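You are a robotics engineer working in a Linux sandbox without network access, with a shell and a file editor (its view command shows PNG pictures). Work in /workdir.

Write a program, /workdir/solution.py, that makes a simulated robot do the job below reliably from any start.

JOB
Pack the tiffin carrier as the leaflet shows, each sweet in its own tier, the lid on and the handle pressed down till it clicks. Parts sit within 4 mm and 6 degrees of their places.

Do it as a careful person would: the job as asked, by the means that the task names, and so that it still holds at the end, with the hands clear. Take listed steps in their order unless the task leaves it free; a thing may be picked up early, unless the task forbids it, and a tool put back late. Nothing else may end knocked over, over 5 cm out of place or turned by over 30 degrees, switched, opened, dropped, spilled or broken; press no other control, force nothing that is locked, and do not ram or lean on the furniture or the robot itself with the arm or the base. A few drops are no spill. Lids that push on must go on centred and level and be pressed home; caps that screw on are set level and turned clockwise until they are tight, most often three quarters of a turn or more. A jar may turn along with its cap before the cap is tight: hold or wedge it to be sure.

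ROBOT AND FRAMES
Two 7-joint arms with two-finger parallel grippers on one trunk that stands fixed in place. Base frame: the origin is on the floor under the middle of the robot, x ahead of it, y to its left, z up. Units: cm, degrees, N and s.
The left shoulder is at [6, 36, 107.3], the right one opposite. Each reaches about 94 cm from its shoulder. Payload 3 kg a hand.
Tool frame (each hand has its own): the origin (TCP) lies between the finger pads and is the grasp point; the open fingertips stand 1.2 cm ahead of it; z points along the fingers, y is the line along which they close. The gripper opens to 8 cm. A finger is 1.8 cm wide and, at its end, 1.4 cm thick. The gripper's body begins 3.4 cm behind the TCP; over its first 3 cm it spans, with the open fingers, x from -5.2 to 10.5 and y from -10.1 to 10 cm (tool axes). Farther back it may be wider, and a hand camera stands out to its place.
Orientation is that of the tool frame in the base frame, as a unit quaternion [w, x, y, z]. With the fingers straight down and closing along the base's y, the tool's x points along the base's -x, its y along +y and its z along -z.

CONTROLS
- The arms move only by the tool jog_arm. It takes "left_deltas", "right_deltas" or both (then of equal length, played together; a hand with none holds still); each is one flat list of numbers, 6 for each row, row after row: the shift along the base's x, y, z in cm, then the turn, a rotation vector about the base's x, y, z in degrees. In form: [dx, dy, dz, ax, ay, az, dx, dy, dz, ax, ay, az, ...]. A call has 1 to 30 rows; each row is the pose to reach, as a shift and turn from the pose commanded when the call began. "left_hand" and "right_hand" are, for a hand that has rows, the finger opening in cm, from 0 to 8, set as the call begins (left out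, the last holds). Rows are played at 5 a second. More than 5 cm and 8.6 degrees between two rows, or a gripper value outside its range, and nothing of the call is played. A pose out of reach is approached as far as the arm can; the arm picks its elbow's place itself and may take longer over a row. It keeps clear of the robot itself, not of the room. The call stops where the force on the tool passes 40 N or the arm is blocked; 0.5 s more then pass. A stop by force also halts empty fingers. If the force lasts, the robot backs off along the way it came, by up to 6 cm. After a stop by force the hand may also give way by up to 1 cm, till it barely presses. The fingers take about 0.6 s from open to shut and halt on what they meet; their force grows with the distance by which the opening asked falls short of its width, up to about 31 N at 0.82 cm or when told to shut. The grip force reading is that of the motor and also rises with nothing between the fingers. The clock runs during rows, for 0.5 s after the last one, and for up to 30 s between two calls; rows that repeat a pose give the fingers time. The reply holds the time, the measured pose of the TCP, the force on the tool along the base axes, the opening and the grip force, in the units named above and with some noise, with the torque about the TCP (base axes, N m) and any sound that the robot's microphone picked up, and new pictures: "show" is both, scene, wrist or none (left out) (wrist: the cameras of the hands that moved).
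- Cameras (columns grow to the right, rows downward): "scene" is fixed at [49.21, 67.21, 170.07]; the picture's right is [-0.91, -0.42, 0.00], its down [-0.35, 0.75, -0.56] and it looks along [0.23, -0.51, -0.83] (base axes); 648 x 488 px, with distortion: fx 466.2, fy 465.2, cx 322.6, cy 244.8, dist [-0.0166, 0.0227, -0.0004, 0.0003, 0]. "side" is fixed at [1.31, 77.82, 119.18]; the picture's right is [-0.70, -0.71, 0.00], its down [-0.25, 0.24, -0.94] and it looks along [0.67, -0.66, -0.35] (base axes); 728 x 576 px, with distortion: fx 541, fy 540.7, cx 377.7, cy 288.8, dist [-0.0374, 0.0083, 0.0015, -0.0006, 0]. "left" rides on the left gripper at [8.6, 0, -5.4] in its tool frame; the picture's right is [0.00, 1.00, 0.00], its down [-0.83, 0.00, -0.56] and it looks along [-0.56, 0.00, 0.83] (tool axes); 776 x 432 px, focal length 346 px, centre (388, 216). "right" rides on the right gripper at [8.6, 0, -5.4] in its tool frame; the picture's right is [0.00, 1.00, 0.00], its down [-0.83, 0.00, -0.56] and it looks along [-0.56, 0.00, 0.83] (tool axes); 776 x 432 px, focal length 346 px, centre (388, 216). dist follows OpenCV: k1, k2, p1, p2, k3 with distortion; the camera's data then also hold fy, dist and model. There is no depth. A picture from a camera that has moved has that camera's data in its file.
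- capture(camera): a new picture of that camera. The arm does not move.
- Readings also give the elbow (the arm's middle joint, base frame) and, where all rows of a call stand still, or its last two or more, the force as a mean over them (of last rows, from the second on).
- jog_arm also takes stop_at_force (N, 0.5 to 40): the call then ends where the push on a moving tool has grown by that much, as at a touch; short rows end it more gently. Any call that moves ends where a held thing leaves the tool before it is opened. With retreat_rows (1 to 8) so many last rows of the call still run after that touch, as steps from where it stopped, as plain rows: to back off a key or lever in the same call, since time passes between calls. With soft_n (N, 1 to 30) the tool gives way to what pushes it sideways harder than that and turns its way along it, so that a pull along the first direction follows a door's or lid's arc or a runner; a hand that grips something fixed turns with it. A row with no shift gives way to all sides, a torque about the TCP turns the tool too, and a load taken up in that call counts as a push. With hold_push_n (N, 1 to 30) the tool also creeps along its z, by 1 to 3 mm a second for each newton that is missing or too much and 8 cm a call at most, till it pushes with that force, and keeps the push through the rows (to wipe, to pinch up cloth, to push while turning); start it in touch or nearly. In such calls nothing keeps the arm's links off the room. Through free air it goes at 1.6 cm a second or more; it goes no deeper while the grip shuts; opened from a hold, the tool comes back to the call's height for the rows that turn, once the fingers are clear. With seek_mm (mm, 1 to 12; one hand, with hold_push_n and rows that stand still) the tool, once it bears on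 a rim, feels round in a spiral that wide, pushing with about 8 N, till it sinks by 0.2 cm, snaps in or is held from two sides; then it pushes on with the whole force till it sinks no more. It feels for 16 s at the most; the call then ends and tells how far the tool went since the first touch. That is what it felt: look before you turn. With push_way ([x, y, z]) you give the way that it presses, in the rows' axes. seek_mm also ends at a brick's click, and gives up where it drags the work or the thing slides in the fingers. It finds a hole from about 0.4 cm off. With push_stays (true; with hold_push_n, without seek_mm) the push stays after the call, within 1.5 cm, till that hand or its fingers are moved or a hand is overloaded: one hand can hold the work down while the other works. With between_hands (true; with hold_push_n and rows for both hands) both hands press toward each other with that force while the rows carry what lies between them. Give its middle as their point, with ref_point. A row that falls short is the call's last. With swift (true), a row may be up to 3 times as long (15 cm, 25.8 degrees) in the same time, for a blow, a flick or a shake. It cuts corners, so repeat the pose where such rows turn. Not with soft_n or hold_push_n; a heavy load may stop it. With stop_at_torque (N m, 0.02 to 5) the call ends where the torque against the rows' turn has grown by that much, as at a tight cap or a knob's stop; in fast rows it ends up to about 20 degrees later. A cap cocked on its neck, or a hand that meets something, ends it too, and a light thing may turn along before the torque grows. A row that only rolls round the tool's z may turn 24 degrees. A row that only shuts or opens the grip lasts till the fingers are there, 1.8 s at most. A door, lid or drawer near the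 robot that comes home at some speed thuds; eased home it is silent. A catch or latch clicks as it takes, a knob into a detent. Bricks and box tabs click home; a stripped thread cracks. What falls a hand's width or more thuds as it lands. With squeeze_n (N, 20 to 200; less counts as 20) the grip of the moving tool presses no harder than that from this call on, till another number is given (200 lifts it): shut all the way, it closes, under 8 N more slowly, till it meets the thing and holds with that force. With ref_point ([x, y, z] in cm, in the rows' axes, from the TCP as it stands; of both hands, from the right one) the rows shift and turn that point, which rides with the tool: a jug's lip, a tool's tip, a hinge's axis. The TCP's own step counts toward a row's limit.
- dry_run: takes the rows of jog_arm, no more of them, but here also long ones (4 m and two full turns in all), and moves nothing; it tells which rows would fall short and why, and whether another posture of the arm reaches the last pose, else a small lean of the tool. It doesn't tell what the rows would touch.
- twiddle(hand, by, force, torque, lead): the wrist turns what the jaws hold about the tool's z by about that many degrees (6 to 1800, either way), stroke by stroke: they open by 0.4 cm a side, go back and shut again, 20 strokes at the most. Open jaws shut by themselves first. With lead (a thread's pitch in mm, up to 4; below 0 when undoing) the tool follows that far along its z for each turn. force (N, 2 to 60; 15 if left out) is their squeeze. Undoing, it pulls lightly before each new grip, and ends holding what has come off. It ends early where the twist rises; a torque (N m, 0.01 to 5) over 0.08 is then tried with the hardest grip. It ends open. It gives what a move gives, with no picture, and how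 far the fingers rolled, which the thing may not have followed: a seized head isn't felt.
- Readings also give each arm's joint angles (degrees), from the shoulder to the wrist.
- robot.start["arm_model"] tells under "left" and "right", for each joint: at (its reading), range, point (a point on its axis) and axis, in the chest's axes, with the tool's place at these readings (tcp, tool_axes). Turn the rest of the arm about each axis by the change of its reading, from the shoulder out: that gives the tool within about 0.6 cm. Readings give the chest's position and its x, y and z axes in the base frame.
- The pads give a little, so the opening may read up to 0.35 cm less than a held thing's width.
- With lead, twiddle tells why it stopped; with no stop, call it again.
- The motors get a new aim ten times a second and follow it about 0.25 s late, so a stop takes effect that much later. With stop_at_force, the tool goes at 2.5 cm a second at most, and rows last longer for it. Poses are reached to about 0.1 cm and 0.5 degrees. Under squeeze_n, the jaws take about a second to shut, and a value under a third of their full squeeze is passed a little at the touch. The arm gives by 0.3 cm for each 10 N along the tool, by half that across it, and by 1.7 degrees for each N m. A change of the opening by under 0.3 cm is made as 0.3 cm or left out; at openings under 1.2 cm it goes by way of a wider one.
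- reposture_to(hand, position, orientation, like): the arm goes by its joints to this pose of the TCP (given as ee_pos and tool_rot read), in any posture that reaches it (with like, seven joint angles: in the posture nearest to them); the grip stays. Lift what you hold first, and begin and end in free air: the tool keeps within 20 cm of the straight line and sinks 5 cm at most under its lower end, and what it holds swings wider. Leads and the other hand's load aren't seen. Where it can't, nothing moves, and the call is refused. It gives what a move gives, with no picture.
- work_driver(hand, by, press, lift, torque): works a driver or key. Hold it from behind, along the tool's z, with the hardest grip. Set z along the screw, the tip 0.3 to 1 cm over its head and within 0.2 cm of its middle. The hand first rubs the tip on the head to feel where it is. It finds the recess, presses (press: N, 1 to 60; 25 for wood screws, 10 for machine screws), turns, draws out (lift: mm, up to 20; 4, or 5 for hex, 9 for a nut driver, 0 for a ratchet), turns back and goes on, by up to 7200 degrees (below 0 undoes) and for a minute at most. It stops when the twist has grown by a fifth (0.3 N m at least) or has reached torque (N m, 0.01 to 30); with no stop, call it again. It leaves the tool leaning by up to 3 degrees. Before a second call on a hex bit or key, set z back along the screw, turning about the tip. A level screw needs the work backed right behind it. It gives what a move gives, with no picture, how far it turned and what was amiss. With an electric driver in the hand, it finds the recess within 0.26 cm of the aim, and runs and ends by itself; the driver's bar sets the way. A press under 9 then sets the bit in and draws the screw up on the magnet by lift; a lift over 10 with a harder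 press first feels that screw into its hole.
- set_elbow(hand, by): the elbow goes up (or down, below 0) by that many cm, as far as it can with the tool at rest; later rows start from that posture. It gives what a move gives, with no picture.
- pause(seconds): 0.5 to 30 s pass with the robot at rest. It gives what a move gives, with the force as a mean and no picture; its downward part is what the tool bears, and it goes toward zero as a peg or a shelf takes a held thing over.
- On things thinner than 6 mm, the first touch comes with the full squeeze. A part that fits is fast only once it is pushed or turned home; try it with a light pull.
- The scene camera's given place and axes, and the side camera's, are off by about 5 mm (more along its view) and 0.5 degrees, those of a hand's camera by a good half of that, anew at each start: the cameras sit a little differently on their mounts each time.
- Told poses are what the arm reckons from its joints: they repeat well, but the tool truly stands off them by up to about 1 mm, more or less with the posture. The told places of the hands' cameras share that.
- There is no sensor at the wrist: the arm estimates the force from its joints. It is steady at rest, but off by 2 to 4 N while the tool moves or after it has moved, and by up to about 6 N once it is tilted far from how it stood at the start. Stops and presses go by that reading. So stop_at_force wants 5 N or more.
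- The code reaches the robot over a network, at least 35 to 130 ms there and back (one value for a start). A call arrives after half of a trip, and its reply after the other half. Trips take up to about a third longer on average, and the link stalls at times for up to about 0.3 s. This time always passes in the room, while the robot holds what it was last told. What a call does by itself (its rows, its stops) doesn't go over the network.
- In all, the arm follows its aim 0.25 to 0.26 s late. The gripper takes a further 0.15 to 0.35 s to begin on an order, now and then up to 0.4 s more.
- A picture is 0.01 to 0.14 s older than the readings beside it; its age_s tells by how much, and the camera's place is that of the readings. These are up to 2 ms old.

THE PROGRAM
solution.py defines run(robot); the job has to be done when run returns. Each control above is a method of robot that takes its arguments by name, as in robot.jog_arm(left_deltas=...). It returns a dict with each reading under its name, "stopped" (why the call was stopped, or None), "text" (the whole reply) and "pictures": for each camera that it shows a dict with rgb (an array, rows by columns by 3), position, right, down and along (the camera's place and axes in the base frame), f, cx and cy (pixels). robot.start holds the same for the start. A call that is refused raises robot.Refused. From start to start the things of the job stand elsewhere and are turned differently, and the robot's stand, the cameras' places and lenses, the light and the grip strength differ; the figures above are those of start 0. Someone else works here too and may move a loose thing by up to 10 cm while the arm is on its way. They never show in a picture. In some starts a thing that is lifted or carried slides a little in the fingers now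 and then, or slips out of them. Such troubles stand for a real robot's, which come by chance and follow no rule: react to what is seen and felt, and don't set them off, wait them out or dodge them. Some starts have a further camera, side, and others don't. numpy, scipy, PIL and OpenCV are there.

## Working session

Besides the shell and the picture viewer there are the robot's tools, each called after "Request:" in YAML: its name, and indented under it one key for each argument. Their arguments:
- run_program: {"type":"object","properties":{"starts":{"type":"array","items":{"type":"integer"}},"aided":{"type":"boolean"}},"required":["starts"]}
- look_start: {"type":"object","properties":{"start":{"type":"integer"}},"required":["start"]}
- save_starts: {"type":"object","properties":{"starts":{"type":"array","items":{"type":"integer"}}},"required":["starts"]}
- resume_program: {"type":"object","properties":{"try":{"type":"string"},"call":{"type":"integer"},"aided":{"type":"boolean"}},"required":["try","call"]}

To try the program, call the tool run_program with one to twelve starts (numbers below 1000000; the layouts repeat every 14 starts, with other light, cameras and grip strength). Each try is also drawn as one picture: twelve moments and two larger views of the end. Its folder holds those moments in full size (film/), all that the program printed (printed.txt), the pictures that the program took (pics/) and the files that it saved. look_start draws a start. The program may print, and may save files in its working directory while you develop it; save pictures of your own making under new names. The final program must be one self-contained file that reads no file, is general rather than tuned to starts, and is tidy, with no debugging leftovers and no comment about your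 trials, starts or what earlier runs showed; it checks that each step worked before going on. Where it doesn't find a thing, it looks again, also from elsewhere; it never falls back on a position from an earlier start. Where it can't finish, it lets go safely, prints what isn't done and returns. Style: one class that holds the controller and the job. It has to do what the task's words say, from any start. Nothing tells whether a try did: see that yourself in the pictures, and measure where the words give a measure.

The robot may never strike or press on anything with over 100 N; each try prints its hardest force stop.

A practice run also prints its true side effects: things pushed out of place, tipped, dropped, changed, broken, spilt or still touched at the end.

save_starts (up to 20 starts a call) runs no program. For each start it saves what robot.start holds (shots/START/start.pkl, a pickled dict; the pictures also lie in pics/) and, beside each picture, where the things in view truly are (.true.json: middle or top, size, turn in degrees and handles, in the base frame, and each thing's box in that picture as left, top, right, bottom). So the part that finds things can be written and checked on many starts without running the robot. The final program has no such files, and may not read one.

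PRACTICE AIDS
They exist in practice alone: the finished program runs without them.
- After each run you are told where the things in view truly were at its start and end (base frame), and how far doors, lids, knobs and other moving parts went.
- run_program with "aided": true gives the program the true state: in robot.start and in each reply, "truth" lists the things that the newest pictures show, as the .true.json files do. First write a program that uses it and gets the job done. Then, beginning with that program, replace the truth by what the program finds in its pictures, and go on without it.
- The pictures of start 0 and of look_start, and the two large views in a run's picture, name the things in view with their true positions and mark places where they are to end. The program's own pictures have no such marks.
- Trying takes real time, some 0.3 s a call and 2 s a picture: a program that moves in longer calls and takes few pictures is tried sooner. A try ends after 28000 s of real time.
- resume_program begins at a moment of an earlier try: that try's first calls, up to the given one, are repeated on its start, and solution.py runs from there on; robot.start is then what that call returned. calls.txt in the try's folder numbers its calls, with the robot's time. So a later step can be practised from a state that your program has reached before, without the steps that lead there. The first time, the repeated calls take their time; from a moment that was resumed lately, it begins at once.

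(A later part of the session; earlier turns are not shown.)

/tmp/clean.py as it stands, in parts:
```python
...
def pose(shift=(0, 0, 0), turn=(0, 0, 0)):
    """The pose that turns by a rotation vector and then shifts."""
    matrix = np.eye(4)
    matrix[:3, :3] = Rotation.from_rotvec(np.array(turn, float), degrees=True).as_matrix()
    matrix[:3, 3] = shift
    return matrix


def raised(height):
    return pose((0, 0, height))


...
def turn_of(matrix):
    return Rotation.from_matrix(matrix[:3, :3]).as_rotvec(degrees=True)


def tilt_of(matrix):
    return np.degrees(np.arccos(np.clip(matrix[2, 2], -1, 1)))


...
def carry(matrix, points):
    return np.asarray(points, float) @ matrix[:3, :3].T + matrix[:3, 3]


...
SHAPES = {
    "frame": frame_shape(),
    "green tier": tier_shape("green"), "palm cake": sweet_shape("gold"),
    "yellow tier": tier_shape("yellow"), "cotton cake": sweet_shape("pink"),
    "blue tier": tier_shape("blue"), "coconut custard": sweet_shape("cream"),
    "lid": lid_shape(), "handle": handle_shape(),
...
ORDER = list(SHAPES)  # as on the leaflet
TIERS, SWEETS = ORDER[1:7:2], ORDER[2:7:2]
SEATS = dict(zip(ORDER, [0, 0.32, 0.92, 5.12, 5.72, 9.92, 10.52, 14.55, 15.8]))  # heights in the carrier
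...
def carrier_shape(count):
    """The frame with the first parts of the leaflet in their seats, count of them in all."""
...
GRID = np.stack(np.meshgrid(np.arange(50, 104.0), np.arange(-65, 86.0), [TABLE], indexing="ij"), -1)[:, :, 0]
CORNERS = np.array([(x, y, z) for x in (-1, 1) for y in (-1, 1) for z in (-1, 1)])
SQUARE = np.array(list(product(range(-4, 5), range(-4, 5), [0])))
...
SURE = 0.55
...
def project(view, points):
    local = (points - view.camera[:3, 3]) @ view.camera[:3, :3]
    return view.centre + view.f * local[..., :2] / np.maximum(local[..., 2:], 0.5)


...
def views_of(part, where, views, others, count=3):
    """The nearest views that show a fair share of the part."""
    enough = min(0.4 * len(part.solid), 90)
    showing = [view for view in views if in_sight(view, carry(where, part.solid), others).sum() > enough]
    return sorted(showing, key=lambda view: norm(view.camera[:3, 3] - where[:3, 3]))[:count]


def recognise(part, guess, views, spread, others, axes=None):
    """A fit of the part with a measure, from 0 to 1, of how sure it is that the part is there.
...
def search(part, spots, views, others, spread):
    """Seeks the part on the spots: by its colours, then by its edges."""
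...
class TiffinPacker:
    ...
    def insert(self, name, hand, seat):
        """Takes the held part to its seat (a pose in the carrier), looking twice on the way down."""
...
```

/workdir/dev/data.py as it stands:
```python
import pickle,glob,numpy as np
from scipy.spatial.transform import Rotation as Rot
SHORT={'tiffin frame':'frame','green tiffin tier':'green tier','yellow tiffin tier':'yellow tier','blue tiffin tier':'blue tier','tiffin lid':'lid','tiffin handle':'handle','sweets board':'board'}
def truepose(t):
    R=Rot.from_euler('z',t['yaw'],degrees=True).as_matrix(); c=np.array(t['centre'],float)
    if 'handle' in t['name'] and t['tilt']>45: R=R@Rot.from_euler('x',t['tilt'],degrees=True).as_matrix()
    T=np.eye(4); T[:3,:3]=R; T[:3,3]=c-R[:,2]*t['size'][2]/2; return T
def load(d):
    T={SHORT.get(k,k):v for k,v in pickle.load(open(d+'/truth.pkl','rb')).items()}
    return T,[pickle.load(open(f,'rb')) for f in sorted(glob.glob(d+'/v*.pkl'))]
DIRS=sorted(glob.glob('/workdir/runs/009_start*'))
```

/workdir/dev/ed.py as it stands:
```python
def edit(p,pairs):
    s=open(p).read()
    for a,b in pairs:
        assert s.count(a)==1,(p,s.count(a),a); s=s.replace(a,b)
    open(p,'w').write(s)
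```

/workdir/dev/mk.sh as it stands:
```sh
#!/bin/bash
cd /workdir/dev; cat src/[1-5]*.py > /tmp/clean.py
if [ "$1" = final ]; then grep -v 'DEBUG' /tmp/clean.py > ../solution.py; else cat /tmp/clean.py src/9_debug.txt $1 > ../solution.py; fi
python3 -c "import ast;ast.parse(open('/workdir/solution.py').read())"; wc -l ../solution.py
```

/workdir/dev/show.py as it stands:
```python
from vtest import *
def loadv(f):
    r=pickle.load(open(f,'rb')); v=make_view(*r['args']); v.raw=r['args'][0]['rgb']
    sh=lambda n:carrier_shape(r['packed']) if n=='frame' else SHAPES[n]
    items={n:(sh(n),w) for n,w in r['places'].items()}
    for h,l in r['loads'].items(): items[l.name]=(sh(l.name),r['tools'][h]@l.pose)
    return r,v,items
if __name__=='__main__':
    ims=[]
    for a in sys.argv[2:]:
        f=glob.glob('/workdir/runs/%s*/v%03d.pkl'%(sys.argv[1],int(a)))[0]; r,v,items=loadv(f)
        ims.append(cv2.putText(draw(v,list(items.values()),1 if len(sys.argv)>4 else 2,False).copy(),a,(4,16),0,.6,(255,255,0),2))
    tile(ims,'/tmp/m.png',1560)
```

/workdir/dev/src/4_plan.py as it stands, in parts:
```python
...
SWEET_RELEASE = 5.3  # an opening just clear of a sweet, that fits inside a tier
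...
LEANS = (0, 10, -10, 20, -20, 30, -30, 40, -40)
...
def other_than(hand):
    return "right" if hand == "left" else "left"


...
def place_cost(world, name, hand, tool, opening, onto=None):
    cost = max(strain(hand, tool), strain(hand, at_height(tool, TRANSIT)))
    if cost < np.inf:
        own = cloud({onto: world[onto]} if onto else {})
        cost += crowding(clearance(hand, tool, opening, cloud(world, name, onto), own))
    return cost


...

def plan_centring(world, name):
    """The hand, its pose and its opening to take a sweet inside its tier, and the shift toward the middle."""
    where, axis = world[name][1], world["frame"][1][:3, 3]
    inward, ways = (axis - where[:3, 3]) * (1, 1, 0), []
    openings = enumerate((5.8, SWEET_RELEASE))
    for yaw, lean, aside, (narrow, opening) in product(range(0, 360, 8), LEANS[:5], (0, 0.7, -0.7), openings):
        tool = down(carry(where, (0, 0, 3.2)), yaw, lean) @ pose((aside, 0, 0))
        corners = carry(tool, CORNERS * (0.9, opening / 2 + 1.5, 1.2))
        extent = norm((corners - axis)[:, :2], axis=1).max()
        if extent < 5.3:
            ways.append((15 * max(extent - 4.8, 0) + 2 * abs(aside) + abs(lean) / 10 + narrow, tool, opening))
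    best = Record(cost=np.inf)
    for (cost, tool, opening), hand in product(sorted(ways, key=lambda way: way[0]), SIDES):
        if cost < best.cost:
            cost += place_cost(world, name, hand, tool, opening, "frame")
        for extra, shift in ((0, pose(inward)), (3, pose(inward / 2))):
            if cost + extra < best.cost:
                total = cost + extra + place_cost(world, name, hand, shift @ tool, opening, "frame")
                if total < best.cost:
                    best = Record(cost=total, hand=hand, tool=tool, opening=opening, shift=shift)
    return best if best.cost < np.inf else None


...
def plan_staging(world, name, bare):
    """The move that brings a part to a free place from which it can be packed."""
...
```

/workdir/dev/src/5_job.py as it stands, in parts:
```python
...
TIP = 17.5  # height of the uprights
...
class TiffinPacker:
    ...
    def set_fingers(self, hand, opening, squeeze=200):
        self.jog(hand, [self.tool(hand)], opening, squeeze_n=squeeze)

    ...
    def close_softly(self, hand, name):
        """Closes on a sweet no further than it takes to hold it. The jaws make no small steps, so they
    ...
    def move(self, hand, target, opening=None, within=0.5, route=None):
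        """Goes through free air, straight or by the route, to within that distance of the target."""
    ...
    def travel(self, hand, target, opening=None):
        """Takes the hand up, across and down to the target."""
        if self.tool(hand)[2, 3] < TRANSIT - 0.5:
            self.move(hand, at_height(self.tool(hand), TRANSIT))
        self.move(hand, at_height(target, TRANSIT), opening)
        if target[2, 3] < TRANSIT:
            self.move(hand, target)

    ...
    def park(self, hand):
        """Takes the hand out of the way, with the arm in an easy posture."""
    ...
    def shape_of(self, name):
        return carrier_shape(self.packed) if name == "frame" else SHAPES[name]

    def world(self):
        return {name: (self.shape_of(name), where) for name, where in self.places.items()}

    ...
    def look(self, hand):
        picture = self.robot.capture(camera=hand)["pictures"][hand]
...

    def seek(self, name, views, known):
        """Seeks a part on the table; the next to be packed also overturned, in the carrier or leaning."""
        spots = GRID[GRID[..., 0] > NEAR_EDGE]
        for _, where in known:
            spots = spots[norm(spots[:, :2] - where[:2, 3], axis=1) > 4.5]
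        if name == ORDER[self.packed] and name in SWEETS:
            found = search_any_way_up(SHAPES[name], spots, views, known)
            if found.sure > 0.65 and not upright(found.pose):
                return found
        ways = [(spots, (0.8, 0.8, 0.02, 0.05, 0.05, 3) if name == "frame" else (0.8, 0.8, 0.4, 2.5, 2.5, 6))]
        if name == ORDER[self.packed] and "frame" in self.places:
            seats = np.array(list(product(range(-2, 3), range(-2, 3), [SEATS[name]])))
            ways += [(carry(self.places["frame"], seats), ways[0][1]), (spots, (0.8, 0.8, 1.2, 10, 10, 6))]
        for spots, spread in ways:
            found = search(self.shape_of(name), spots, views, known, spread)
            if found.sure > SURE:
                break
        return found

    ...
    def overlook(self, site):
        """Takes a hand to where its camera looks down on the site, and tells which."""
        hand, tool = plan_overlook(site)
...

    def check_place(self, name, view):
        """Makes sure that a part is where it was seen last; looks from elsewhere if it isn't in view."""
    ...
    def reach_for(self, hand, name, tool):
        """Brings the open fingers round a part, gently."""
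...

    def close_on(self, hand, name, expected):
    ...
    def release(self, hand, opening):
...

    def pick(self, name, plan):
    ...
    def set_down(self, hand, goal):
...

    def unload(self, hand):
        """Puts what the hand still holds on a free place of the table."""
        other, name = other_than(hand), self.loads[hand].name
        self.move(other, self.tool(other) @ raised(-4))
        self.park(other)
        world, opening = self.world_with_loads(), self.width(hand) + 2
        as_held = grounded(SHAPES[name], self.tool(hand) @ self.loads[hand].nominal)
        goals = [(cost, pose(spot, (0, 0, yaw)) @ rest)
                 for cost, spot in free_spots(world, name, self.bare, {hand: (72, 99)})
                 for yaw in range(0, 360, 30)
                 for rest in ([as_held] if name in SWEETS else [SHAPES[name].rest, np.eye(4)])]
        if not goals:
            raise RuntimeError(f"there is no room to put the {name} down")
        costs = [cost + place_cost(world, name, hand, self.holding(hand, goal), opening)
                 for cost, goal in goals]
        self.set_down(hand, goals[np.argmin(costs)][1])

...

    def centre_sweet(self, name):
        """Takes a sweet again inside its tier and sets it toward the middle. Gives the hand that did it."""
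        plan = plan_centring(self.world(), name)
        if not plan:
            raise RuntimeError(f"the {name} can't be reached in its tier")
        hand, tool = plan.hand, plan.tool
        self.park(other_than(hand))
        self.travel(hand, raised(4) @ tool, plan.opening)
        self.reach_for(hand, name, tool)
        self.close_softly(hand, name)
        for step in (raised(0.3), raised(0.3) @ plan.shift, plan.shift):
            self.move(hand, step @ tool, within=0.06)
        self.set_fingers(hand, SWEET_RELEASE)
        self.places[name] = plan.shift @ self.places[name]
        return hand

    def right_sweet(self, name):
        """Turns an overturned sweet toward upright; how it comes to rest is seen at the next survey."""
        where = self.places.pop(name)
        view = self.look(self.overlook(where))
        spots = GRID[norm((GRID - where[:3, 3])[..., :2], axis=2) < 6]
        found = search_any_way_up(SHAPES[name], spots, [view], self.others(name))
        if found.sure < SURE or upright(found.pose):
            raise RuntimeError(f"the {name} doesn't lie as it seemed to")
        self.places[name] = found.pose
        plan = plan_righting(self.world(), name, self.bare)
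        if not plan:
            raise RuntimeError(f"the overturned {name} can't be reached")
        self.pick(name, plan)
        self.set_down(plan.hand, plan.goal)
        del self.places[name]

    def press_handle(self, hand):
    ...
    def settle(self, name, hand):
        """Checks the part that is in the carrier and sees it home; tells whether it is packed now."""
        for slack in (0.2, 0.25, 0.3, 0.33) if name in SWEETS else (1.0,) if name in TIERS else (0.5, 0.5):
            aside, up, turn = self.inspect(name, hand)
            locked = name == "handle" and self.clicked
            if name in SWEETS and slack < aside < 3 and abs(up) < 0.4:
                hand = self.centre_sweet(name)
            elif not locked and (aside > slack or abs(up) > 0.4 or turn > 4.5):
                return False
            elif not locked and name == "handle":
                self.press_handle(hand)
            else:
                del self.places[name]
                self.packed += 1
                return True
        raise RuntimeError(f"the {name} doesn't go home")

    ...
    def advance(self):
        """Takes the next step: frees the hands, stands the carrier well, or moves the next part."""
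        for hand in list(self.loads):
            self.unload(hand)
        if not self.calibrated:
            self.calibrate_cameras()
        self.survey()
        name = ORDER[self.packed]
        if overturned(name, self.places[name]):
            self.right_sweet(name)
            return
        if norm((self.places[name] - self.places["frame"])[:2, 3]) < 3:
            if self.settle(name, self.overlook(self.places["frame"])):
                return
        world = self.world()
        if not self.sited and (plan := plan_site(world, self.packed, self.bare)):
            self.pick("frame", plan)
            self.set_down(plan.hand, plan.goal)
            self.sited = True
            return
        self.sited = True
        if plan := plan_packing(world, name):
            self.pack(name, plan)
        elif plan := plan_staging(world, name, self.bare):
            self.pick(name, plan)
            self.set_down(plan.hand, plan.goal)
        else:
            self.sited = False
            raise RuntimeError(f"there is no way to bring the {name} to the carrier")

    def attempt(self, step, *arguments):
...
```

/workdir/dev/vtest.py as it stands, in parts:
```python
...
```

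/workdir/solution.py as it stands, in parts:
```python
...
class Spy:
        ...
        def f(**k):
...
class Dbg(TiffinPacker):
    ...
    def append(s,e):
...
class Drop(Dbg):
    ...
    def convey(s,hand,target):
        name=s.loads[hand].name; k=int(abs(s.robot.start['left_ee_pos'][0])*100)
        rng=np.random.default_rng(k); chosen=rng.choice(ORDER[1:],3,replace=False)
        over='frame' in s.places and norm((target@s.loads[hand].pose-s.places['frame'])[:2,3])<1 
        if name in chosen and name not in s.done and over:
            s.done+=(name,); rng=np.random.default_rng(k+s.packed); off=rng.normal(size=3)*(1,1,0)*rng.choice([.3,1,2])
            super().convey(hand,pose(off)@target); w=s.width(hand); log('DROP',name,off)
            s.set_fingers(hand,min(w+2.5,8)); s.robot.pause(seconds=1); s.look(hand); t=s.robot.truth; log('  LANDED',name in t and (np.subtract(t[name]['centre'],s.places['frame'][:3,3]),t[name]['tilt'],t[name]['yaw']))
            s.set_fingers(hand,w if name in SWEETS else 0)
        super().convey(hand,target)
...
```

```bash
cd /workdir/dev; cat > t24.py <<'E'
from show import *
for run,name,sets in [('127','yellow tier',[(178,180),(178,180,182,184,187,190)]),('129','yellow tier',[(155,157),(166,168,170,172)]),('130','green tier',[(56,58),(56,58,60,62,65,68)])]:
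  for ids in sets:
    L=[loadv('/workdir/runs/053_start%s/v%03d.pkl'%(run,n)) for n in ids]; r,v,items=L[0]; t=[l[0]['truth'][name] for l in L if name in l[0]['truth']][0]; V=[l[1] for l in L]
    known=[x for k,x in items.items() if k!=name]; spots=GRID[GRID[...,0]>54.5]
    for _,w in known: spots=spots[norm(spots[:,:2]-w[:2,3],axis=1)>4.5]
    F=items['frame'][1]; out=[]
    for sp,spread in [(spots,(.8,.8,.4,2.5,2.5,6)),(spots,(.8,.8,1.2,10,10,6)),(carry(F,np.array(list(product(range(-2,3),range(-2,3),[13,15])))),(.8,.8,1.2,10,10,6))]:
        fd=search(SHAPES[name],sp,V,known,spread)
        out.append('%.2f'%fd.sure+(' %s t%.0f/%d'%((carry(fd.pose,(0,0,2.6))-t['centre']).round(1),tilt_of(fd.pose),t['tilt']) if fd.sure>.4 else ''))
    # hanging guesses
    best=max((recognise(SHAPES[name],F@pose((0,0,h),(tl,0,0))@raised(-2.6),views_of(SHAPES[name],F@raised(h-2.6),V,known,2),(.8,.8,1,8,8,4),known) for h in (16.4,18) for tl in (-20,0,20)),key=lambda f:f.sure)
    print(run,len(ids),' | '.join(out),'| hang %.2f'%best.sure,(carry(best.pose,(0,0,2.6))-t['centre']).round(1),'%.0f'%tilt_of(best.pose),turn_of(inv(F)@best.pose).round())
E
OMP_NUM_THREADS=1 python3 t24.py; python3 show.py 053_start130 56 58 60; cp /tmp/m.png /tmp/a.png; python3 - <<'E'
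import sys; sys.path.insert(0,'/workdir/dev')
from show import *
ims=[]
for run,name,ids in [('127','yellow tier',(178,184)),('129','yellow tier',(155,157)),('130','green tier',(56,60))]:
    for n in ids:
        r,v,items=loadv('/workdir/runs/053_start%s/v%03d.pkl'%(run,n)); t=r['truth'].get(name)
        if not t: continue
        c=np.array(t['centre']); p=project(v,c[None])[0]; s=int(10*v.f/norm(c-v.camera[:3,3]))
        ims.append(cv2.resize(cv2.getRectSubPix(v.raw,(2*s,2*s),tuple(map(float,p))),(240,240)))
cv2.imwrite('/tmp/m.png',np.hstack(ims)[...,::-1])
E
```

```text
127 2 0.52 [  9.7  -9.4 -13.9] t9/0 | 0.54 [  8.2  11.5 -15.3] t18/0 | 0.94 [ 0.1 -0.   0.1] t0/0 | hang 0.92 [ 0.1 -0.   0. ] 0 [-0.  0. -0.]
127 6 0.54 [  4.9  28.4 -13.9] t4/0 | 0.57 [  3.9 -27.6 -15.7] t28/0 | 0.94 [ 0.1 -0.   0.1] t0/0 | hang 0.98 [ 0.  -0.   0.1] 2 [1. 2. 0.]
129 2 0.53 [ 13.4 -15.5 -13.1] t11/8 | 0.57 [ 12.6 -14.5 -12.2] t12/8 | 0.93 [ 0.1  0.  -0. ] t4/8 | hang 0.78 [ 0.1 -0.  -0.1] 4 [ 4. -0. -0.]
129 4 0.50 [  9.1  23.9 -13. ] t5/10 | 0.54 [ 13.3 -15.3 -12.7] t9/10 | 0.92 [ 0.1 -0.   0.1] t8/10 | hang 0.92 [ 0.2 -0.  -0.2] 5 [ 5.  0. -0.]
130 2 0.44 [  8.4  13.4 -15.2] t3/23 | 0.40 | 0.82 [ 0.  -0.1 -0.1] t22/23 | hang 0.92 [-0.  -0.1 -0. ] 22 [ 1. 22.  0.]
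130 6 0.44 [  8.4  13.4 -15.2] t3/23 | 0.85 [  1.2 -31.7 -15.1] t26/23 | 0.82 [ 0.  -0.1 -0.1] t22/23 | hang 0.83 [0. 0. 0.] 23 [ 1. 23.  1.]
```

View /tmp/m.png

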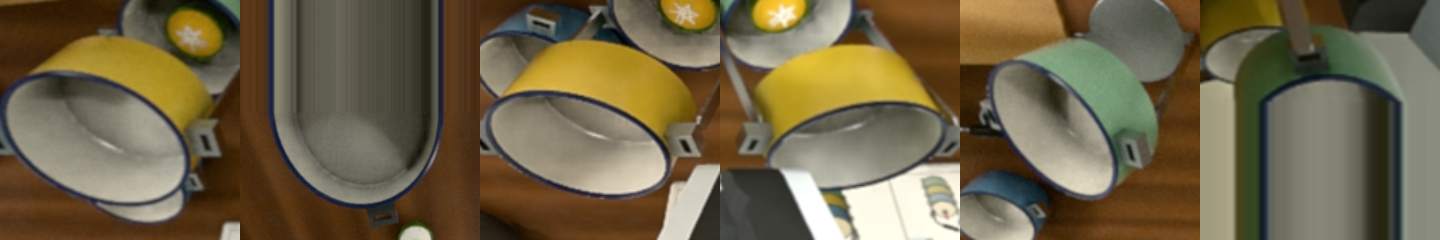

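```bash
cd /workdir/dev; rm -rf src_052; cp -r src src_052; python3 - <<'E'
from ed import edit
edit('src/4_plan.py',[('''def plan_centring(world, name):
    """The hand, its pose and its opening to take a sweet inside its tier, and the shift toward the middle."""
    where, axis = world[name][1], world["frame"][1][:3, 3]
''','''def plan_centring(world, name, holder):
    """The hand, its pose and its opening to take a sweet inside its tier, and the shift toward the middle.

    holder: the tier, or "frame" if that is in the carrier.
    """
    where, axis = world[name][1], world[holder][1][:3, 3]
'''),
('''        corners = carry(tool, CORNERS * (0.9, opening / 2 + 1.5, 1.2))
        extent = norm((corners - axis)[:, :2], axis=1).max()
        if extent < 5.3:
            ways.append((15 * max(extent - 4.8, 0) + 2 * abs(aside) + abs(lean) / 10 + narrow, tool, opening))
''','''        corners = CORNERS * (0.9, opening / 2 + 1.75, 1.2)
        corners[:, 1] -= 0.25 * CORNERS[:, 1] * CORNERS[:, 2]  # the fingers taper
        extent = norm((carry(tool, corners) - axis)[:, :2], axis=1).max()
        if extent < 5.45:
            ways.append((15 * max(extent - 5.3, 0) + 2 * abs(aside) + abs(lean) / 10 + narrow, tool, opening))
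'''),
('''            cost += place_cost(world, name, hand, tool, opening, "frame")''','''            cost += place_cost(world, name, hand, tool, opening, holder)'''),
('''shift @ tool, opening, "frame")''','''shift @ tool, opening, holder)''')])
edit('src/5_job.py',[('''        ways = [(spots, (0.8, 0.8, 0.02, 0.05, 0.05, 3) if name == "frame" else (0.8, 0.8, 0.4, 2.5, 2.5, 6))]
        if name == ORDER[self.packed] and "frame" in self.places:
            seats = np.array(list(product(range(-2, 3), range(-2, 3), [SEATS[name]])))
            ways += [(carry(self.places["frame"], seats), ways[0][1]), (spots, (0.8, 0.8, 1.2, 10, 10, 6))]
        for spots, spread in ways:
            found = search(self.shape_of(name), spots, views, known, spread)
            if found.sure > SURE:
                break
''','''        level, askew = (0.8, 0.8, 0.4, 2.5, 2.5, 6), (0.8, 0.8, 1.2, 10, 10, 6)
        ways = [(spots, (0.8, 0.8, 0.02, 0.05, 0.05, 3) if name == "frame" else level, SURE)]
        if name == ORDER[self.packed] and "frame" in self.places:
            middle = carry(self.places["frame"], SQUARE[abs(SQUARE).max(1) <= 2])
            ways += [(middle + (0, 0, SEATS[name]), level, SURE), (spots, askew, SURE)]
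            if name in TIERS:  # its lugs may have caught on the uprights' tips
                ways.insert(0, (middle + (0, 0, TIP - 3.5), askew, 0.7))
        for spots, spread, enough in ways:
            found = search(self.shape_of(name), spots, views, known, spread)
            if found.sure > enough:
                break
'''),
('''    def centre_sweet(self, name):
        """Takes a sweet again inside its tier and sets it toward the middle. Gives the hand that did it."""
        plan = plan_centring(self.world(), name)
        if not plan:
            raise RuntimeError(f"the {name} can't be reached in its tier")
        hand, tool = plan.hand, plan.tool
        self.park(other_than(hand))
        self.travel(hand, raised(4) @ tool, plan.opening)
        self.reach_for(hand, name, tool)
        self.close_softly(hand, name)
        for step in (raised(0.3), raised(0.3) @ plan.shift, plan.shift):
            self.move(hand, step @ tool, within=0.06)
        self.set_fingers(hand, SWEET_RELEASE)
        self.places[name] = plan.shift @ self.places[name]
        return hand
''','''    def shift_sweet(self, name, plan):
        """Takes a sweet inside its tier and brings it toward the middle; the hand keeps hold of it."""
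        hand, tool = plan.hand, plan.tool
        self.park(other_than(hand))
        self.travel(hand, raised(4) @ tool, plan.opening)
        self.reach_for(hand, name, tool)
        self.close_on(hand, name, inv(tool) @ self.places[name])
        del self.places[name]
        for step in (raised(0.3), raised(0.3) @ plan.shift):
            self.move(hand, step @ tool, within=0.06)

    def centre_sweet(self, name, plan):
        goal = plan.shift @ self.places[name]
        self.shift_sweet(name, plan)
        self.move(plan.hand, plan.shift @ plan.tool, within=0.06)
        self.release(plan.hand, SWEET_RELEASE)
        self.places[name] = goal

    def unpack_sweet(self, name):
        """Takes a sweet that can't be centred between the uprights out with its tier, then out of that."""
        self.packed -= 1
        tier = ORDER[self.packed]
        self.places[tier] = self.places["frame"] @ raised(SEATS[tier])
        inside = inv(self.places[tier]) @ self.places[name]
        self.stage(tier)
        self.places[name] = self.places[tier] @ inside
        self.check_place(name, self.look(self.overlook(self.places[tier])))
        plan = plan_centring(self.world(), name, tier)
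        if not plan:
            raise RuntimeError(f"the {name} can't be reached in its tier")
        self.shift_sweet(name, plan)
        self.unload(plan.hand)
'''),
('''            if name in SWEETS and slack < aside < 3 and abs(up) < 0.4:
                hand = self.centre_sweet(name)
''','''            off_centre = name in SWEETS and slack < aside < 3 and abs(up) < 0.4
            if off_centre and (plan := plan_centring(self.world(), name, "frame")):
                self.centre_sweet(name, plan)
                hand = plan.hand
'''),
('''            if self.settle(name, self.overlook(self.places["frame"])):
                return
''','''            if self.settle(name, self.overlook(self.places["frame"])):
                return
            if name in SWEETS and abs((self.places[name] - self.places["frame"])[2, 3] - SEATS[name]) < 0.4:
                self.unpack_sweet(name)
                return
'''),
('''        elif plan := plan_staging(world, name, self.bare):
            self.pick(name, plan)
            self.set_down(plan.hand, plan.goal)
        else:
            self.sited = False
            raise RuntimeError(f"there is no way to bring the {name} to the carrier")
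''','''        else:
            self.stage(name)
'''),
('''    def unload(self, hand):''','''    def relocate(self, name, plan):
        self.pick(name, plan)
        self.set_down(plan.hand, plan.goal)

    def stage(self, name):
        """Brings a part to a free place from which it can be packed."""
        plan = plan_staging(self.world(), name, self.bare)
        if not plan:
            self.sited = False
            raise RuntimeError(f"there is no way to bring the {name} to the carrier")
        self.relocate(name, plan)

    def unload(self, hand):'''),
('''        self.pick(name, plan)
        self.set_down(plan.hand, plan.goal)
        del self.places[name]
''','''        self.relocate(name, plan)
        del self.places[name]
'''),
('''            self.pick("frame", plan)
            self.set_down(plan.hand, plan.goal)
''','''            self.relocate("frame", plan)
''')])
E
sed -i 's/\[.3,1,2\]/[.3,.7,1.2]/' x_drop.txt; ./mk.sh x_drop.txt; cat t8.py | head -20
```

```text
1690 ../solution.py
from vtest import *
import itertools
for site,yaw in (((71.9,71),90),((75,30),60),((70,10),120),((80,45),0)):
  for name in SWEETS:
    k=ORDER.index(name); F=pose((*site,72),(0,0,yaw)); out=[]
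    for r,a in itertools.product((0.4,1.5,2.7),range(0,360,45)):
        W={'frame':(carrier_shape(k),F),name:(SHAPES[name],F@pose((r*np.cos(np.radians(a)),r*np.sin(np.radians(a)),SEATS[name])))}
        t=time.time(); p=plan_centring(W,name)
        out.append('--' if not p else '%s%d%s'%(p.hand[0],p.cost,'h' if norm(p.shift[:3,3])<r*0.7 else ''))
    print(site,name[:4],' '.join(out),'%.1fs'%(time.time()-t),flush=True)
```

```bash
cd /workdir/dev; cat > t8.py <<'E'
from vtest import *
import itertools
for site,yaw,holder in (((71.9,71),90,'frame'),((75,30),60,'frame'),((82,25),26,'frame'),((70,30),0,'t')):
  for name in SWEETS[:3 if holder=='frame' else 1:2]:
    k=ORDER.index(name); F=pose((*site,72),(0,0,yaw)); out=[]
    for r,a in itertools.product((0.3,0.6,1.0,1.5,2.2,2.7),range(0,180,45)):
        W={holder:(carrier_shape(k) if holder=='frame' else SHAPES['green tier'],F),name:(SHAPES[name],F@pose((r*np.cos(np.radians(a)),r*np.sin(np.radians(a)),SEATS[name] if holder=='frame' else .6)))}
        t=time.time(); p=plan_centring(W,name,holder)
        out.append(('| ' if a==0 else '')+('--' if not p else '%s%d%s%s'%(p.hand[0],p.cost,'h' if norm(p.shift[:3,3])<r*0.7 else '','n'*(p.opening<5.5))))
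    print(holder,name[:4],' '.join(out),'%.1fs'%(time.time()-t),flush=True)
E
OMP_NUM_THREADS=1 python3 t8.py
```

```text
frame palm | l2 l2 l2 l1 | l3n l3n l3n l2 | l5n -- l11hn l3n | -- -- -- l5n | -- -- -- -- | -- -- -- -- 0.0s
frame coco | l1 l1 l1 l1 | l2n l1 l2n l1 | l4 l3n l11hn l3n | l5n l4n -- l4n | l9hn l9hn -- l10hn | -- -- -- -- 0.0s
frame palm | l1 l1 l1 l1 | l3n l3n l2n l2 | l5n -- l10hn l3n | -- -- -- l5n | -- -- -- -- | -- -- -- -- 0.0s
frame coco | l1 l1 l1 l1 | l2n l1 l2n l1 | l4 l3n l7n l3n | l5 l4n -- l5n | l9h l9hn -- l10hn | l10hn -- -- -- 0.0s
frame palm | l2 l2 l2 l1 | l3n l4n l3n l2 | l5n -- l12hn l3n | -- -- -- l5n | -- -- -- -- | -- -- -- -- 0.0s
frame coco | l1 l1 l1 l1 | l3n l1 l2n l1 | l4 l3 l11hn l3n | l5n l4n -- l5n | l9hn l9hn -- -- | -- -- -- -- 0.0s
t palm | l1 l1 l1 l1 | l1 l1 l1 l1 | l1 l1 l1 l1 | l2n l2n l2n l2n | l3n l3n l3n l3n | l6n l7n -- -- 0.0s
```

```bash
cd /workdir/dev; python3 - <<'E'
from ed import edit
edit('src/4_plan.py',[('if extent < 5.45:','if extent < 5.38:'),('product(range(0, 360, 8), LEANS[:5], (0, 0.7, -0.7), openings)','product(range(0, 360, 4), LEANS[:5], (0, 0.7, -0.7), openings)')])
E
./mk.sh x_drop.txt; time OMP_NUM_THREADS=1 python3 t8.py | cut -c1-110
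```

```text
1690 ../solution.py
frame palm | l2 l1 l2 l1 | l3n l3n l3n l2 | l5n -- -- l3n | -- -- -- l5n | -- -- -- -- | -- -- -- -- 0.1s
frame coco | l1 l1 l1 l1 | l2n l1 l2n l1 | l4 l3n -- l3n | l5n l4n -- l4n | l9hn l9hn -- l10hn | -- -- -- -- 0
frame palm | l1 l1 l1 l1 | l3n l3n l2n l2 | l5n -- -- l3n | -- -- -- l4n | -- -- -- -- | -- -- -- -- 0.1s
frame coco | l1 l1 l1 l1 | l2n l1 l2n l1 | l4 l3n -- l3n | l5 l4n -- l4n | l9h l9hn -- l9hn | l10hn -- -- -- 0
frame palm | l2 l1 l1 l1 | l3n l3n l3n l2 | l5n -- -- l3n | -- -- -- l5n | -- -- -- -- | -- -- -- -- 0.1s
frame coco | l1 l1 l1 l1 | l3n l1 l2n l1 | l4 l3 -- l3n | l5n l4n -- l4n | l9hn l9hn -- -- | -- -- -- -- 0.1s
t palm | l1 l1 l1 l1 | l1 l1 l1 l1 | l1 l1 l1 l1 | l2n l2n l2n l2n | l3n l3n l3n l3n | l6n l12hn -- l11hn 0.1s
real	0m34.626s
user	0m34.539s
sys	0m0.060s
```

Request:
run_program:
  starts: [126,127,128,129,130]
  aided: true

```text
start 126: the program ran to its end; ended at 206 s after 128 calls; force stops 0; side effects: none; picture: runs/054_start126/film.png
truly, at the start (base frame, cm): tiffin frame middle [76.3, 3.9, 80.7], turned -92.0 degrees; green tiffin tier middle [88.2, 30.6, 74.6], turned -96.0 degrees; palm cake middle [61.5, -35.6, 73.6], turned 131.0 degrees; yellow tiffin tier middle [69.9, 22.8, 74.6], turned -180.0 degrees; cotton cake middle [61.1, -12.4, 74.4], turned 113.0 degrees; blue tiffin tier middle [81.3, -14.1, 74.6], turned -152.0 degrees; coconut custard middle [60.8, -21.0, 74.4], turned 173.0 degrees; tiffin lid middle [72.7, 51.1, 73.8], turned -52.0 degrees; tiffin handle middle [81.3, -33.6, 73.3], turned -150.0 degrees; sweets board middle [63.6, -18.4, 72.4], turned -104.0 degrees
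truly, at the end (base frame, cm): tiffin frame middle [79.2, 2.4, 80.7], turned -90.0 degrees; green tiffin tier middle [79.2, 2.4, 74.9], turned -91.0 degrees; palm cake middle [61.5, -35.6, 73.6], turned 131.0 degrees; yellow tiffin tier middle [69.9, 22.8, 74.6], turned -180.0 degrees; cotton cake middle [61.1, -12.4, 74.4], turned 113.0 degrees; blue tiffin tier middle [81.3, -14.1, 74.6], turned -152.0 degrees; coconut custard middle [60.8, -21.0, 74.4], turned 173.0 degrees; tiffin lid middle [72.7, 51.1, 73.8], turned -52.0 degrees; tiffin handle middle [81.3, -33.6, 73.3], turned -150.0 degrees
Trouble: the green tier slipped out of the fingers.
Trouble: the left arm does not get to its pose.
Trouble: the left arm does not get to its pose.
Trouble: the left arm does not get to its pose.
Trouble: the left arm does not get to its pose.
Trouble: the left arm does not get to its pose.
Trouble: the left arm does not get to its pose.
Trouble: the left arm does not get to its pose.
Trouble: the left arm does not get to its pose.
Not packed: green tier, palm cake, yellow tier, cotton cake, blue tier, coconut custard, lid, handle.

start 127: the program ran to its end; ended at 586 s after 430 calls; force stops 0; side effects: none; picture: runs/054_start127/film.png
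truly, at the start (base frame, cm): tiffin frame middle [71.6, 10.5, 80.7], turned 84.0 degrees; green tiffin tier middle [84.0, 28.2, 74.6], turned -108.0 degrees; palm cake middle [62.9, -25.4, 74.1], turned 52.0 degrees; yellow tiffin tier middle [64.8, 41.8, 74.6], turned -78.0 degrees; cotton cake middle [61.8, -14.0, 74.4], turned 171.0 degrees; blue tiffin tier middle [85.4, -3.4, 74.6], turned -86.0 degrees; coconut custard middle [66.4, 25.8, 73.6], turned 72.0 degrees; tiffin lid middle [82.1, 48.7, 73.8], turned 146.0 degrees; tiffin handle middle [78.5, -21.3, 73.3], turned 161.0 degrees; sweets board middle [62.4, -12.6, 72.4], turned -84.0 degrees
truly, at the end (base frame, cm): tiffin frame middle [69.1, 8.0, 80.7], turned 88.0 degrees; green tiffin tier middle [69.0, 8.0, 74.9], turned 88.0 degrees; palm cake middle [68.9, 8.1, 74.5], turned 50.0 degrees; yellow tiffin tier middle [69.0, 7.9, 79.7], turned -93.0 degrees; cotton cake middle [69.0, 7.9, 79.3], turned 140.0 degrees; blue tiffin tier middle [69.0, 8.0, 84.5], turned -92.0 degrees; coconut custard middle [69.0, 7.9, 84.1], turned 138.0 degrees; tiffin lid middle [69.0, 8.0, 88.3], turned 176.0 degrees; tiffin handle middle [69.1, 8.0, 91.5], turned -92.0 degrees
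Trouble: the green tier slipped out of the fingers.
Trouble: the palm cake isn't where it was.
Trouble: the yellow tier slipped out of the fingers.
Trouble: the coconut custard slipped out of the fingers.
Trouble: the lid slipped out of the fingers.
The carrier is packed and its handle has clicked.

start 128: the program ran to its end; ended at 745 s after 465 calls; force stops 0; side effects: pinto sweet yellow broken; picture: runs/054_start128/film.png
truly, at the start (base frame, cm): tiffin frame middle [82.5, 24.8, 80.7], turned 26.0 degrees; green tiffin tier middle [81.2, 59.3, 74.6], turned 71.0 degrees; palm cake middle [71.2, -18.1, 73.6], turned 16.0 degrees; yellow tiffin tier middle [71.4, 41.3, 74.6], turned 168.0 degrees; cotton cake middle [65.0, 20.9, 74.4], turned -179.0 degrees; blue tiffin tier middle [83.7, 5.9, 74.6], turned -31.0 degrees; coconut custard middle [58.9, -1.8, 73.6], turned -68.0 degrees; tiffin lid middle [63.7, 63.3, 73.8], turned -72.0 degrees; tiffin handle middle [90.3, -14.6, 73.3], turned 140.0 degrees; sweets board middle [65.9, 10.1, 72.4], turned -76.0 degrees
truly, at the end (base frame, cm): tiffin frame middle [71.3, 38.0, 80.7], turned 89.0 degrees; green tiffin tier middle [71.2, 37.9, 74.9], turned 89.0 degrees; palm cake middle [71.3, 37.8, 74.4], turned 153.0 degrees; yellow tiffin tier middle [71.2, 38.1, 79.8], turned -91.0 degrees; cotton cake middle [71.2, 38.2, 79.5], turned -157.0 degrees; blue tiffin tier middle [71.3, 37.9, 84.6], turned -91.0 degrees; coconut custard middle [70.8, 35.4, 84.9], turned 13.0 degrees; tiffin lid middle [63.7, 63.3, 73.8], turned -72.0 degrees; tiffin handle middle [90.3, -14.6, 73.3], turned 140.0 degrees
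Trouble: the palm cake slipped out of the fingers.
Trouble: the yellow tier slipped out of the fingers.
Trouble: there is no way to bring the yellow tier to the carrier.
Trouble: the coconut custard slipped out of the fingers.
Trouble: the coconut custard is nowhere to be seen.
Trouble: the coconut custard is nowhere to be seen.
Trouble: the coconut custard is nowhere to be seen.
Trouble: the coconut custard is nowhere to be seen.
Trouble: the coconut custard is nowhere to be seen.
Trouble: the coconut custard is nowhere to be seen.
Trouble: the coconut custard is nowhere to be seen.
Trouble: the coconut custard is nowhere to be seen.
Trouble: the coconut custard is nowhere to be seen.
Not packed: coconut custard, lid, handle.

start 129: the program ran to its end; ended at 610 s after 448 calls; force stops 0; side effects: none; picture: runs/054_start129/film.png
truly, at the start (base frame, cm): tiffin frame middle [80.9, 12.3, 80.7], turned -84.0 degrees; green tiffin tier middle [84.9, 32.8, 74.6], turned -174.0 degrees; palm cake middle [66.0, -19.3, 74.1], turned 74.0 degrees; yellow tiffin tier middle [65.6, 31.6, 74.6], turned -24.0 degrees; cotton cake middle [66.6, 16.9, 73.6], turned -112.0 degrees; blue tiffin tier middle [82.0, -8.0, 74.6], turned -23.0 degrees; coconut custard middle [58.8, 18.6, 73.6], turned 89.0 degrees; tiffin lid middle [86.5, 56.3, 73.8], turned 140.0 degrees; tiffin handle middle [79.7, -23.0, 73.3], turned 170.0 degrees; sweets board middle [64.6, -6.8, 72.4], turned -85.0 degrees
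truly, at the end (base frame, cm): tiffin frame middle [75.9, 6.9, 80.7], turned -91.0 degrees; green tiffin tier middle [76.0, 7.0, 74.9], turned -90.0 degrees; palm cake middle [76.0, 7.0, 74.5], turned -28.0 degrees; yellow tiffin tier middle [75.9, 6.9, 79.7], turned -91.0 degrees; cotton cake middle [76.0, 6.7, 79.3], turned -141.0 degrees; blue tiffin tier middle [76.0, 6.9, 84.5], turned -91.0 degrees; coconut custard middle [76.0, 6.7, 84.1], turned 142.0 degrees; tiffin lid middle [75.9, 6.8, 88.3], turned 123.0 degrees; tiffin handle middle [75.9, 6.9, 91.5], turned -91.0 degrees
Trouble: the green tier isn't where it was.
Trouble: the green tier slipped out of the fingers.
Trouble: the yellow tier slipped out of the fingers.
Trouble: there is no way to bring the yellow tier to the carrier.
Trouble: the yellow tier isn't where it was.
Trouble: the blue tier slipped out of the fingers.
Trouble: the lid slipped out of the fingers.
The carrier is packed and its handle has clicked.

start 130: the program ran to its end; ended at 567 s after 415 calls; force stops 0; side effects: none; picture: runs/054_start130/film.png
truly, at the start (base frame, cm): tiffin frame middle [83.0, 14.7, 80.7], turned 151.0 degrees; green tiffin tier middle [87.6, 38.8, 74.6], turned 74.0 degrees; palm cake middle [74.7, -31.9, 73.6], turned 152.0 degrees; yellow tiffin tier middle [65.8, 34.5, 74.6], turned 4.0 degrees; cotton cake middle [59.9, -9.9, 74.4], turned 47.0 degrees; blue tiffin tier middle [86.7, -7.3, 74.6], turned 105.0 degrees; coconut custard middle [74.9, -22.6, 73.6], turned 96.0 degrees; tiffin lid middle [70.8, 52.0, 73.8], turned -179.0 degrees; tiffin handle middle [71.8, -3.6, 73.3], turned 87.0 degrees; sweets board middle [61.5, -2.7, 72.4], turned -91.0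 degrees
truly, at the end (base frame, cm): tiffin frame middle [63.8, 16.2, 80.7], turned -98.0 degrees; green tiffin tier middle [63.9, 16.3, 74.9], turned -98.0 degrees; palm cake middle [64.2, 16.0, 74.5], turned 176.0 degrees; yellow tiffin tier middle [63.8, 16.2, 79.7], turned -98.0 degrees; cotton cake middle [63.9, 16.1, 79.3], turned 115.0 degrees; blue tiffin tier middle [63.8, 16.2, 84.5], turned 82.0 degrees; coconut custard middle [63.7, 16.1, 84.1], turned 90.0 degrees; tiffin lid middle [63.8, 16.1, 88.3], turned 159.0 degrees; tiffin handle middle [63.8, 16.2, 91.5], turned -98.0 degrees
Trouble: the frame isn't where it was.
Trouble: the green tier slipped out of the fingers.
Trouble: the yellow tier slipped out of the fingers.
Trouble: the cotton cake slipped out of the fingers.
The carrier is packed and its handle has clicked.
```

```bash
cd /workdir/runs; grep -B9 -m2 "does not get" 054_start126/log.txt | cut -c1-300 | tail -16; grep -v 'REPOST\|conveyed' 054_start128/log.txt | awk '/DROP palm/{f=1} f' | head -40 | cut -c1-140
```

```text
DROP green tier [-0.25  0.02  0.  ]
   c50 t84 l [73.81, 0.13, 96.12] F [-0.1, -0.9, 0.5] w 2.9 2.9 0.0  thud
  LANDED (array([0.12, 0.68, 2.9 ]), 0, -91.0)
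   c53 t87 l [73.81, 0.13, 96.11] F [-0.1, -0.9, 0.5] w 0.0 0.0 30.3  
TROUBLE c53 the green tier slipped out of the fingers
   c60 t98 l [78.34, 3.17, 100.19] F [0.2, 0.4, 0.8] w 8.0 8.0 0.1   [22.7, 61.3, 4.9, 32.7, -4.3, 85.8, 25.4]  as far as the arm can: row 9 (row 9: the arm is stretched; short by 1.3 cm and 0.0 degrees) right_ee_pos: [44.0, -44.09, 108.03] right_tool_rot: [-0.001, 0.002, 1.0, -0.001] right_contact_
   c61 t99 l [78.47, 3.08, 100.23] F [-0.9, -0.6, 1.4] w 8.0 8.0 0.2   [23.3, 64.4, 4.2, 27.0, -3.7, 88.3, 25.1]  as far as the arm can: row 1 (row 1: the arm is stretched; short by 1.1 cm and 0.0 degrees) right_ee_pos: [44.02, -44.06, 108.03] right_tool_rot: [-0.001, 0.002, 1.0, -0.001] right_conta
   c62 t100 l [78.39, 3.03, 100.1] F [1.3, 1.5, 1.2] w 8.0 8.0 0.0   [23.3, 64.4, 4.2, 27.2, -3.8, 88.2, 25.2]  as far as the arm can: row 1 (row 1: the arm is stretched; short by 1.1 cm and 0.0 degrees) right_ee_pos: [44.02, -44.06, 108.04] right_tool_rot: [-0.001, 0.002, 1.0, -0.001] right_contact
   c63 t101 l [78.4, 3.04, 100.11] F [1.4, 1.5, 1.1] w 8.0 8.0 0.1   [23.3, 64.4, 4.2, 27.2, -3.8, 88.2, 25.2]  as far as the arm can: row 1 (row 1: the arm is stretched; short by 1.1 cm and 0.0 degrees) right_ee_pos: [44.02, -44.06, 108.03] right_tool_rot: [-0.001, 0.002, 1.0, -0.001] right_contact
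TROUBLE c63 the left arm does not get to its pose
   c69 t112 l [78.37, 3.33, 100.33] F [-1.0, -0.7, -0.2] w 8.0 8.0 0.1   [24.1, 64.7, 0.6, 26.1, -0.6, 89.3, 24.4]  as far as the arm can: row 9 (row 9: the arm is stretched; short by 1.4 cm and 0.0 degrees) right_ee_pos: [44.0, -44.0, 108.02] right_tool_rot: [0.001, 0.001, 1.0, 0.002] right_contact
   c70 t113 l [78.31, 3.25, 100.26] F [0.1, -1.3, 2.5] w 8.0 8.0 0.0   [24.1, 62.0, 0.8, 31.1, -0.8, 86.8, 24.5]  as far as the arm can: row 1 (row 1: the arm is stretched; short by 1.4 cm and 0.0 degrees) right_ee_pos: [43.99, -44.01, 108.03] right_tool_rot: [0.001, 0.001, 1.0, 0.002] right_contact
   c71 t114 l [78.35, 3.19, 100.26] F [-0.3, -0.6, 0.9] w 8.0 8.0 0.2   [24.2, 62.9, 0.8, 29.5, -0.8, 87.4, 24.5]  as far as the arm can: row 1 (row 1: the arm is stretched; short by 1.3 cm and 0.0 degrees) right_ee_pos: [43.99, -44.01, 108.03] right_tool_rot: [0.001, 0.001, 1.0, 0.002] right_contac
   c72 t115 l [78.37, 3.11, 100.16] F [-1.0, 1.1, 1.5] w 8.0 8.0 0.1   [24.5, 62.0, -0.1, 31.3, 0.0, 86.5, 24.4]  as far as the arm can: row 1 (row 1: the arm is stretched; short by 1.3 cm and 0.0 degrees) right_ee_pos: [44.01, -44.01, 108.02] right_tool_rot: [0.001, 0.001, 1.0, 0.002] right_contact
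TROUBLE c72 the left arm does not get to its pose
DROP palm cake [-0.6   0.56 -0.  ]
   c98 t141 l [82.14, 25.32, 94.92] F [1.1, -3.0, -0.3] w 6.98 6.98 0.1  thud
  LANDED (array([-0.61,  0.53,  2.5 ]), 0, 87.0)
   c101 t144 l [82.14, 25.32, 94.91] F [1.1, -3.1, -0.4] w 4.48 4.48 0.0  
  load c104 palm cake sup 0.12/0.12 n41 d [-0.    0.   -0.51] [-0. -0.  0.] err[ 0.63 -0.42 19.63] yaw0.0 tilt0.7/0
   forces c107 4.48 [0.1, 0.1, 0.1]
   c108 t150 l [82.79, 24.82, 94.97] F [1.7, -1.1, -0.5] w 5.3 5.28 0.1  
TROUBLE c108 the palm cake slipped out of the fingers
   c116 t162 l [82.67, 24.82, 99.99] F [-0.9, 0.0, -1.1] w 8.0 7.97 0.1  
  obs c117 palm cake err[0.13 0.22 0.03] yaw0.0 tilt0.1/0  
  SEAT c117 palm cake [-0.5   0.52 -0.  ] 0.0 err[0.12 0.23 0.07] yaw0.0 tilt0.0/0 true [-0.5  0.5  0.9]
   c122 t171 l [82.35, 25.51, 76.57] F [0.5, -3.1, 7.6] w None 5.28 0.0  
   c123 t172 l [82.35, 25.46, 76.5] F [1.1, -1.9, 6.8] w 4.6 4.67 7.2  
   closed 4.6 4.67
   forces c126 4.67 [6.3, 6.9, 6.8]
   c139 t187 l [82.8, 24.94, 76.43] F [1.3, -1.0, 0.7] w 5.3 5.28 0.4  
   c142 t190 l [82.79, 24.85, 99.97] F [-0.2, -1.3, 0.8] w 8.0 7.97 0.1  
  obs c143 palm cake err[-0.06  0.35  0.07] yaw0.0 tilt0.2/1  
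  SEAT c143 palm cake [-0.02 -0.01 -0.  ] 0.0 err[-0.08  0.36  0.17] yaw0.0 tilt0.0/1 true [0.1 0.  0.8]
PICK c147 yellow tier left cost 0.4 lean 0 yaw 180 slant 0 from [71.33 41.49 72.19] to [82.59 24.93 77.12]
  obs c151 yellow tier err[-0.02  0.22  0.18] yaw-0.5 tilt0.2/0  
  obs c153 yellow tier err[-0.15  0.33  0.06] yaw-0.7 tilt0.2/0  
   c156 t207 l [72.49, 46.84, 76.07] F [-0.3, 0.1, 2.2] w None 2.94 0.0  
   c157 t208 l [72.49, 46.82, 76.11] F [0.2, -1.0, 1.5] w 0.0 0.38 40.6  
  load c159 yellow tier sup 0.73/0.73 n56 d [-0.08  0.06  0.16] [0.2 0.4 0.8] err[-0.05  0.01 -0.05] yaw-0.6 tilt0.6/1
DROP yellow tier [-0.42 -0.3  -0.  ]
   c161 t214 l [79.99, 29.16, 96.14] F [1.0, -0.5, 0.7] w 2.88 2.91 0.0  
  LANDED (array([0.38, 0.13, 7.8 ]), 2, -154.0)
   c164 t216 l [79.98, 29.16, 96.14] F [0.9, -0.4, 0.7] w 0.0 0.0 32.5  
TROUBLE c164 the yellow tier slipped out of the fingers
TROUBLE c169 there is no way to bring the yellow tier to the carrier
  obs c173 yellow tier err[ 4.43 -0.14 -5.1 ] yaw6.6 tilt1.4/2 MOVED ['yellow tier 1.6'] 
PICK c173 frame left cost 1.1 lean 0 yaw -90 slant 0 from [82.96 25.03 72.  ] to [71. 38. 72.]
  obs c176 frame err[0.1  0.18 0.05] yaw0.1 tilt0.0/0 MOVED ['yellow tier 6.8'] 
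  obs c178 frame err[0.1  0.16 0.05] yaw0.1 tilt0.0/0  
   c181 t240 l [77.17, 22.04, 87.54] F [2.1, -0.6, 1.7] w None 3.04 0.0  
   c182 t241 l [77.21, 22.04, 87.54] F [3.3, -0.5, 1.2] w 0.0 0.29 40.5  
  TRUE-MOVE c184 green tier [82.9, 24.8, 74.9] [82.8, 24.9, 77.3] 26.0 27.0 1
  TRUE-MOVE c184 palm cake [82.9, 24.7, 74.4] [82.8, 24.8, 76.8] 89.0 90.0 2
  load c184 frame sup 0.66/0.66 n172 d [ 0.19 -0.03 -0.16] [-0.2 -0.7 -0.2] err[0.01 0.22 0.22] yaw-0.4 tilt0.3/1
```

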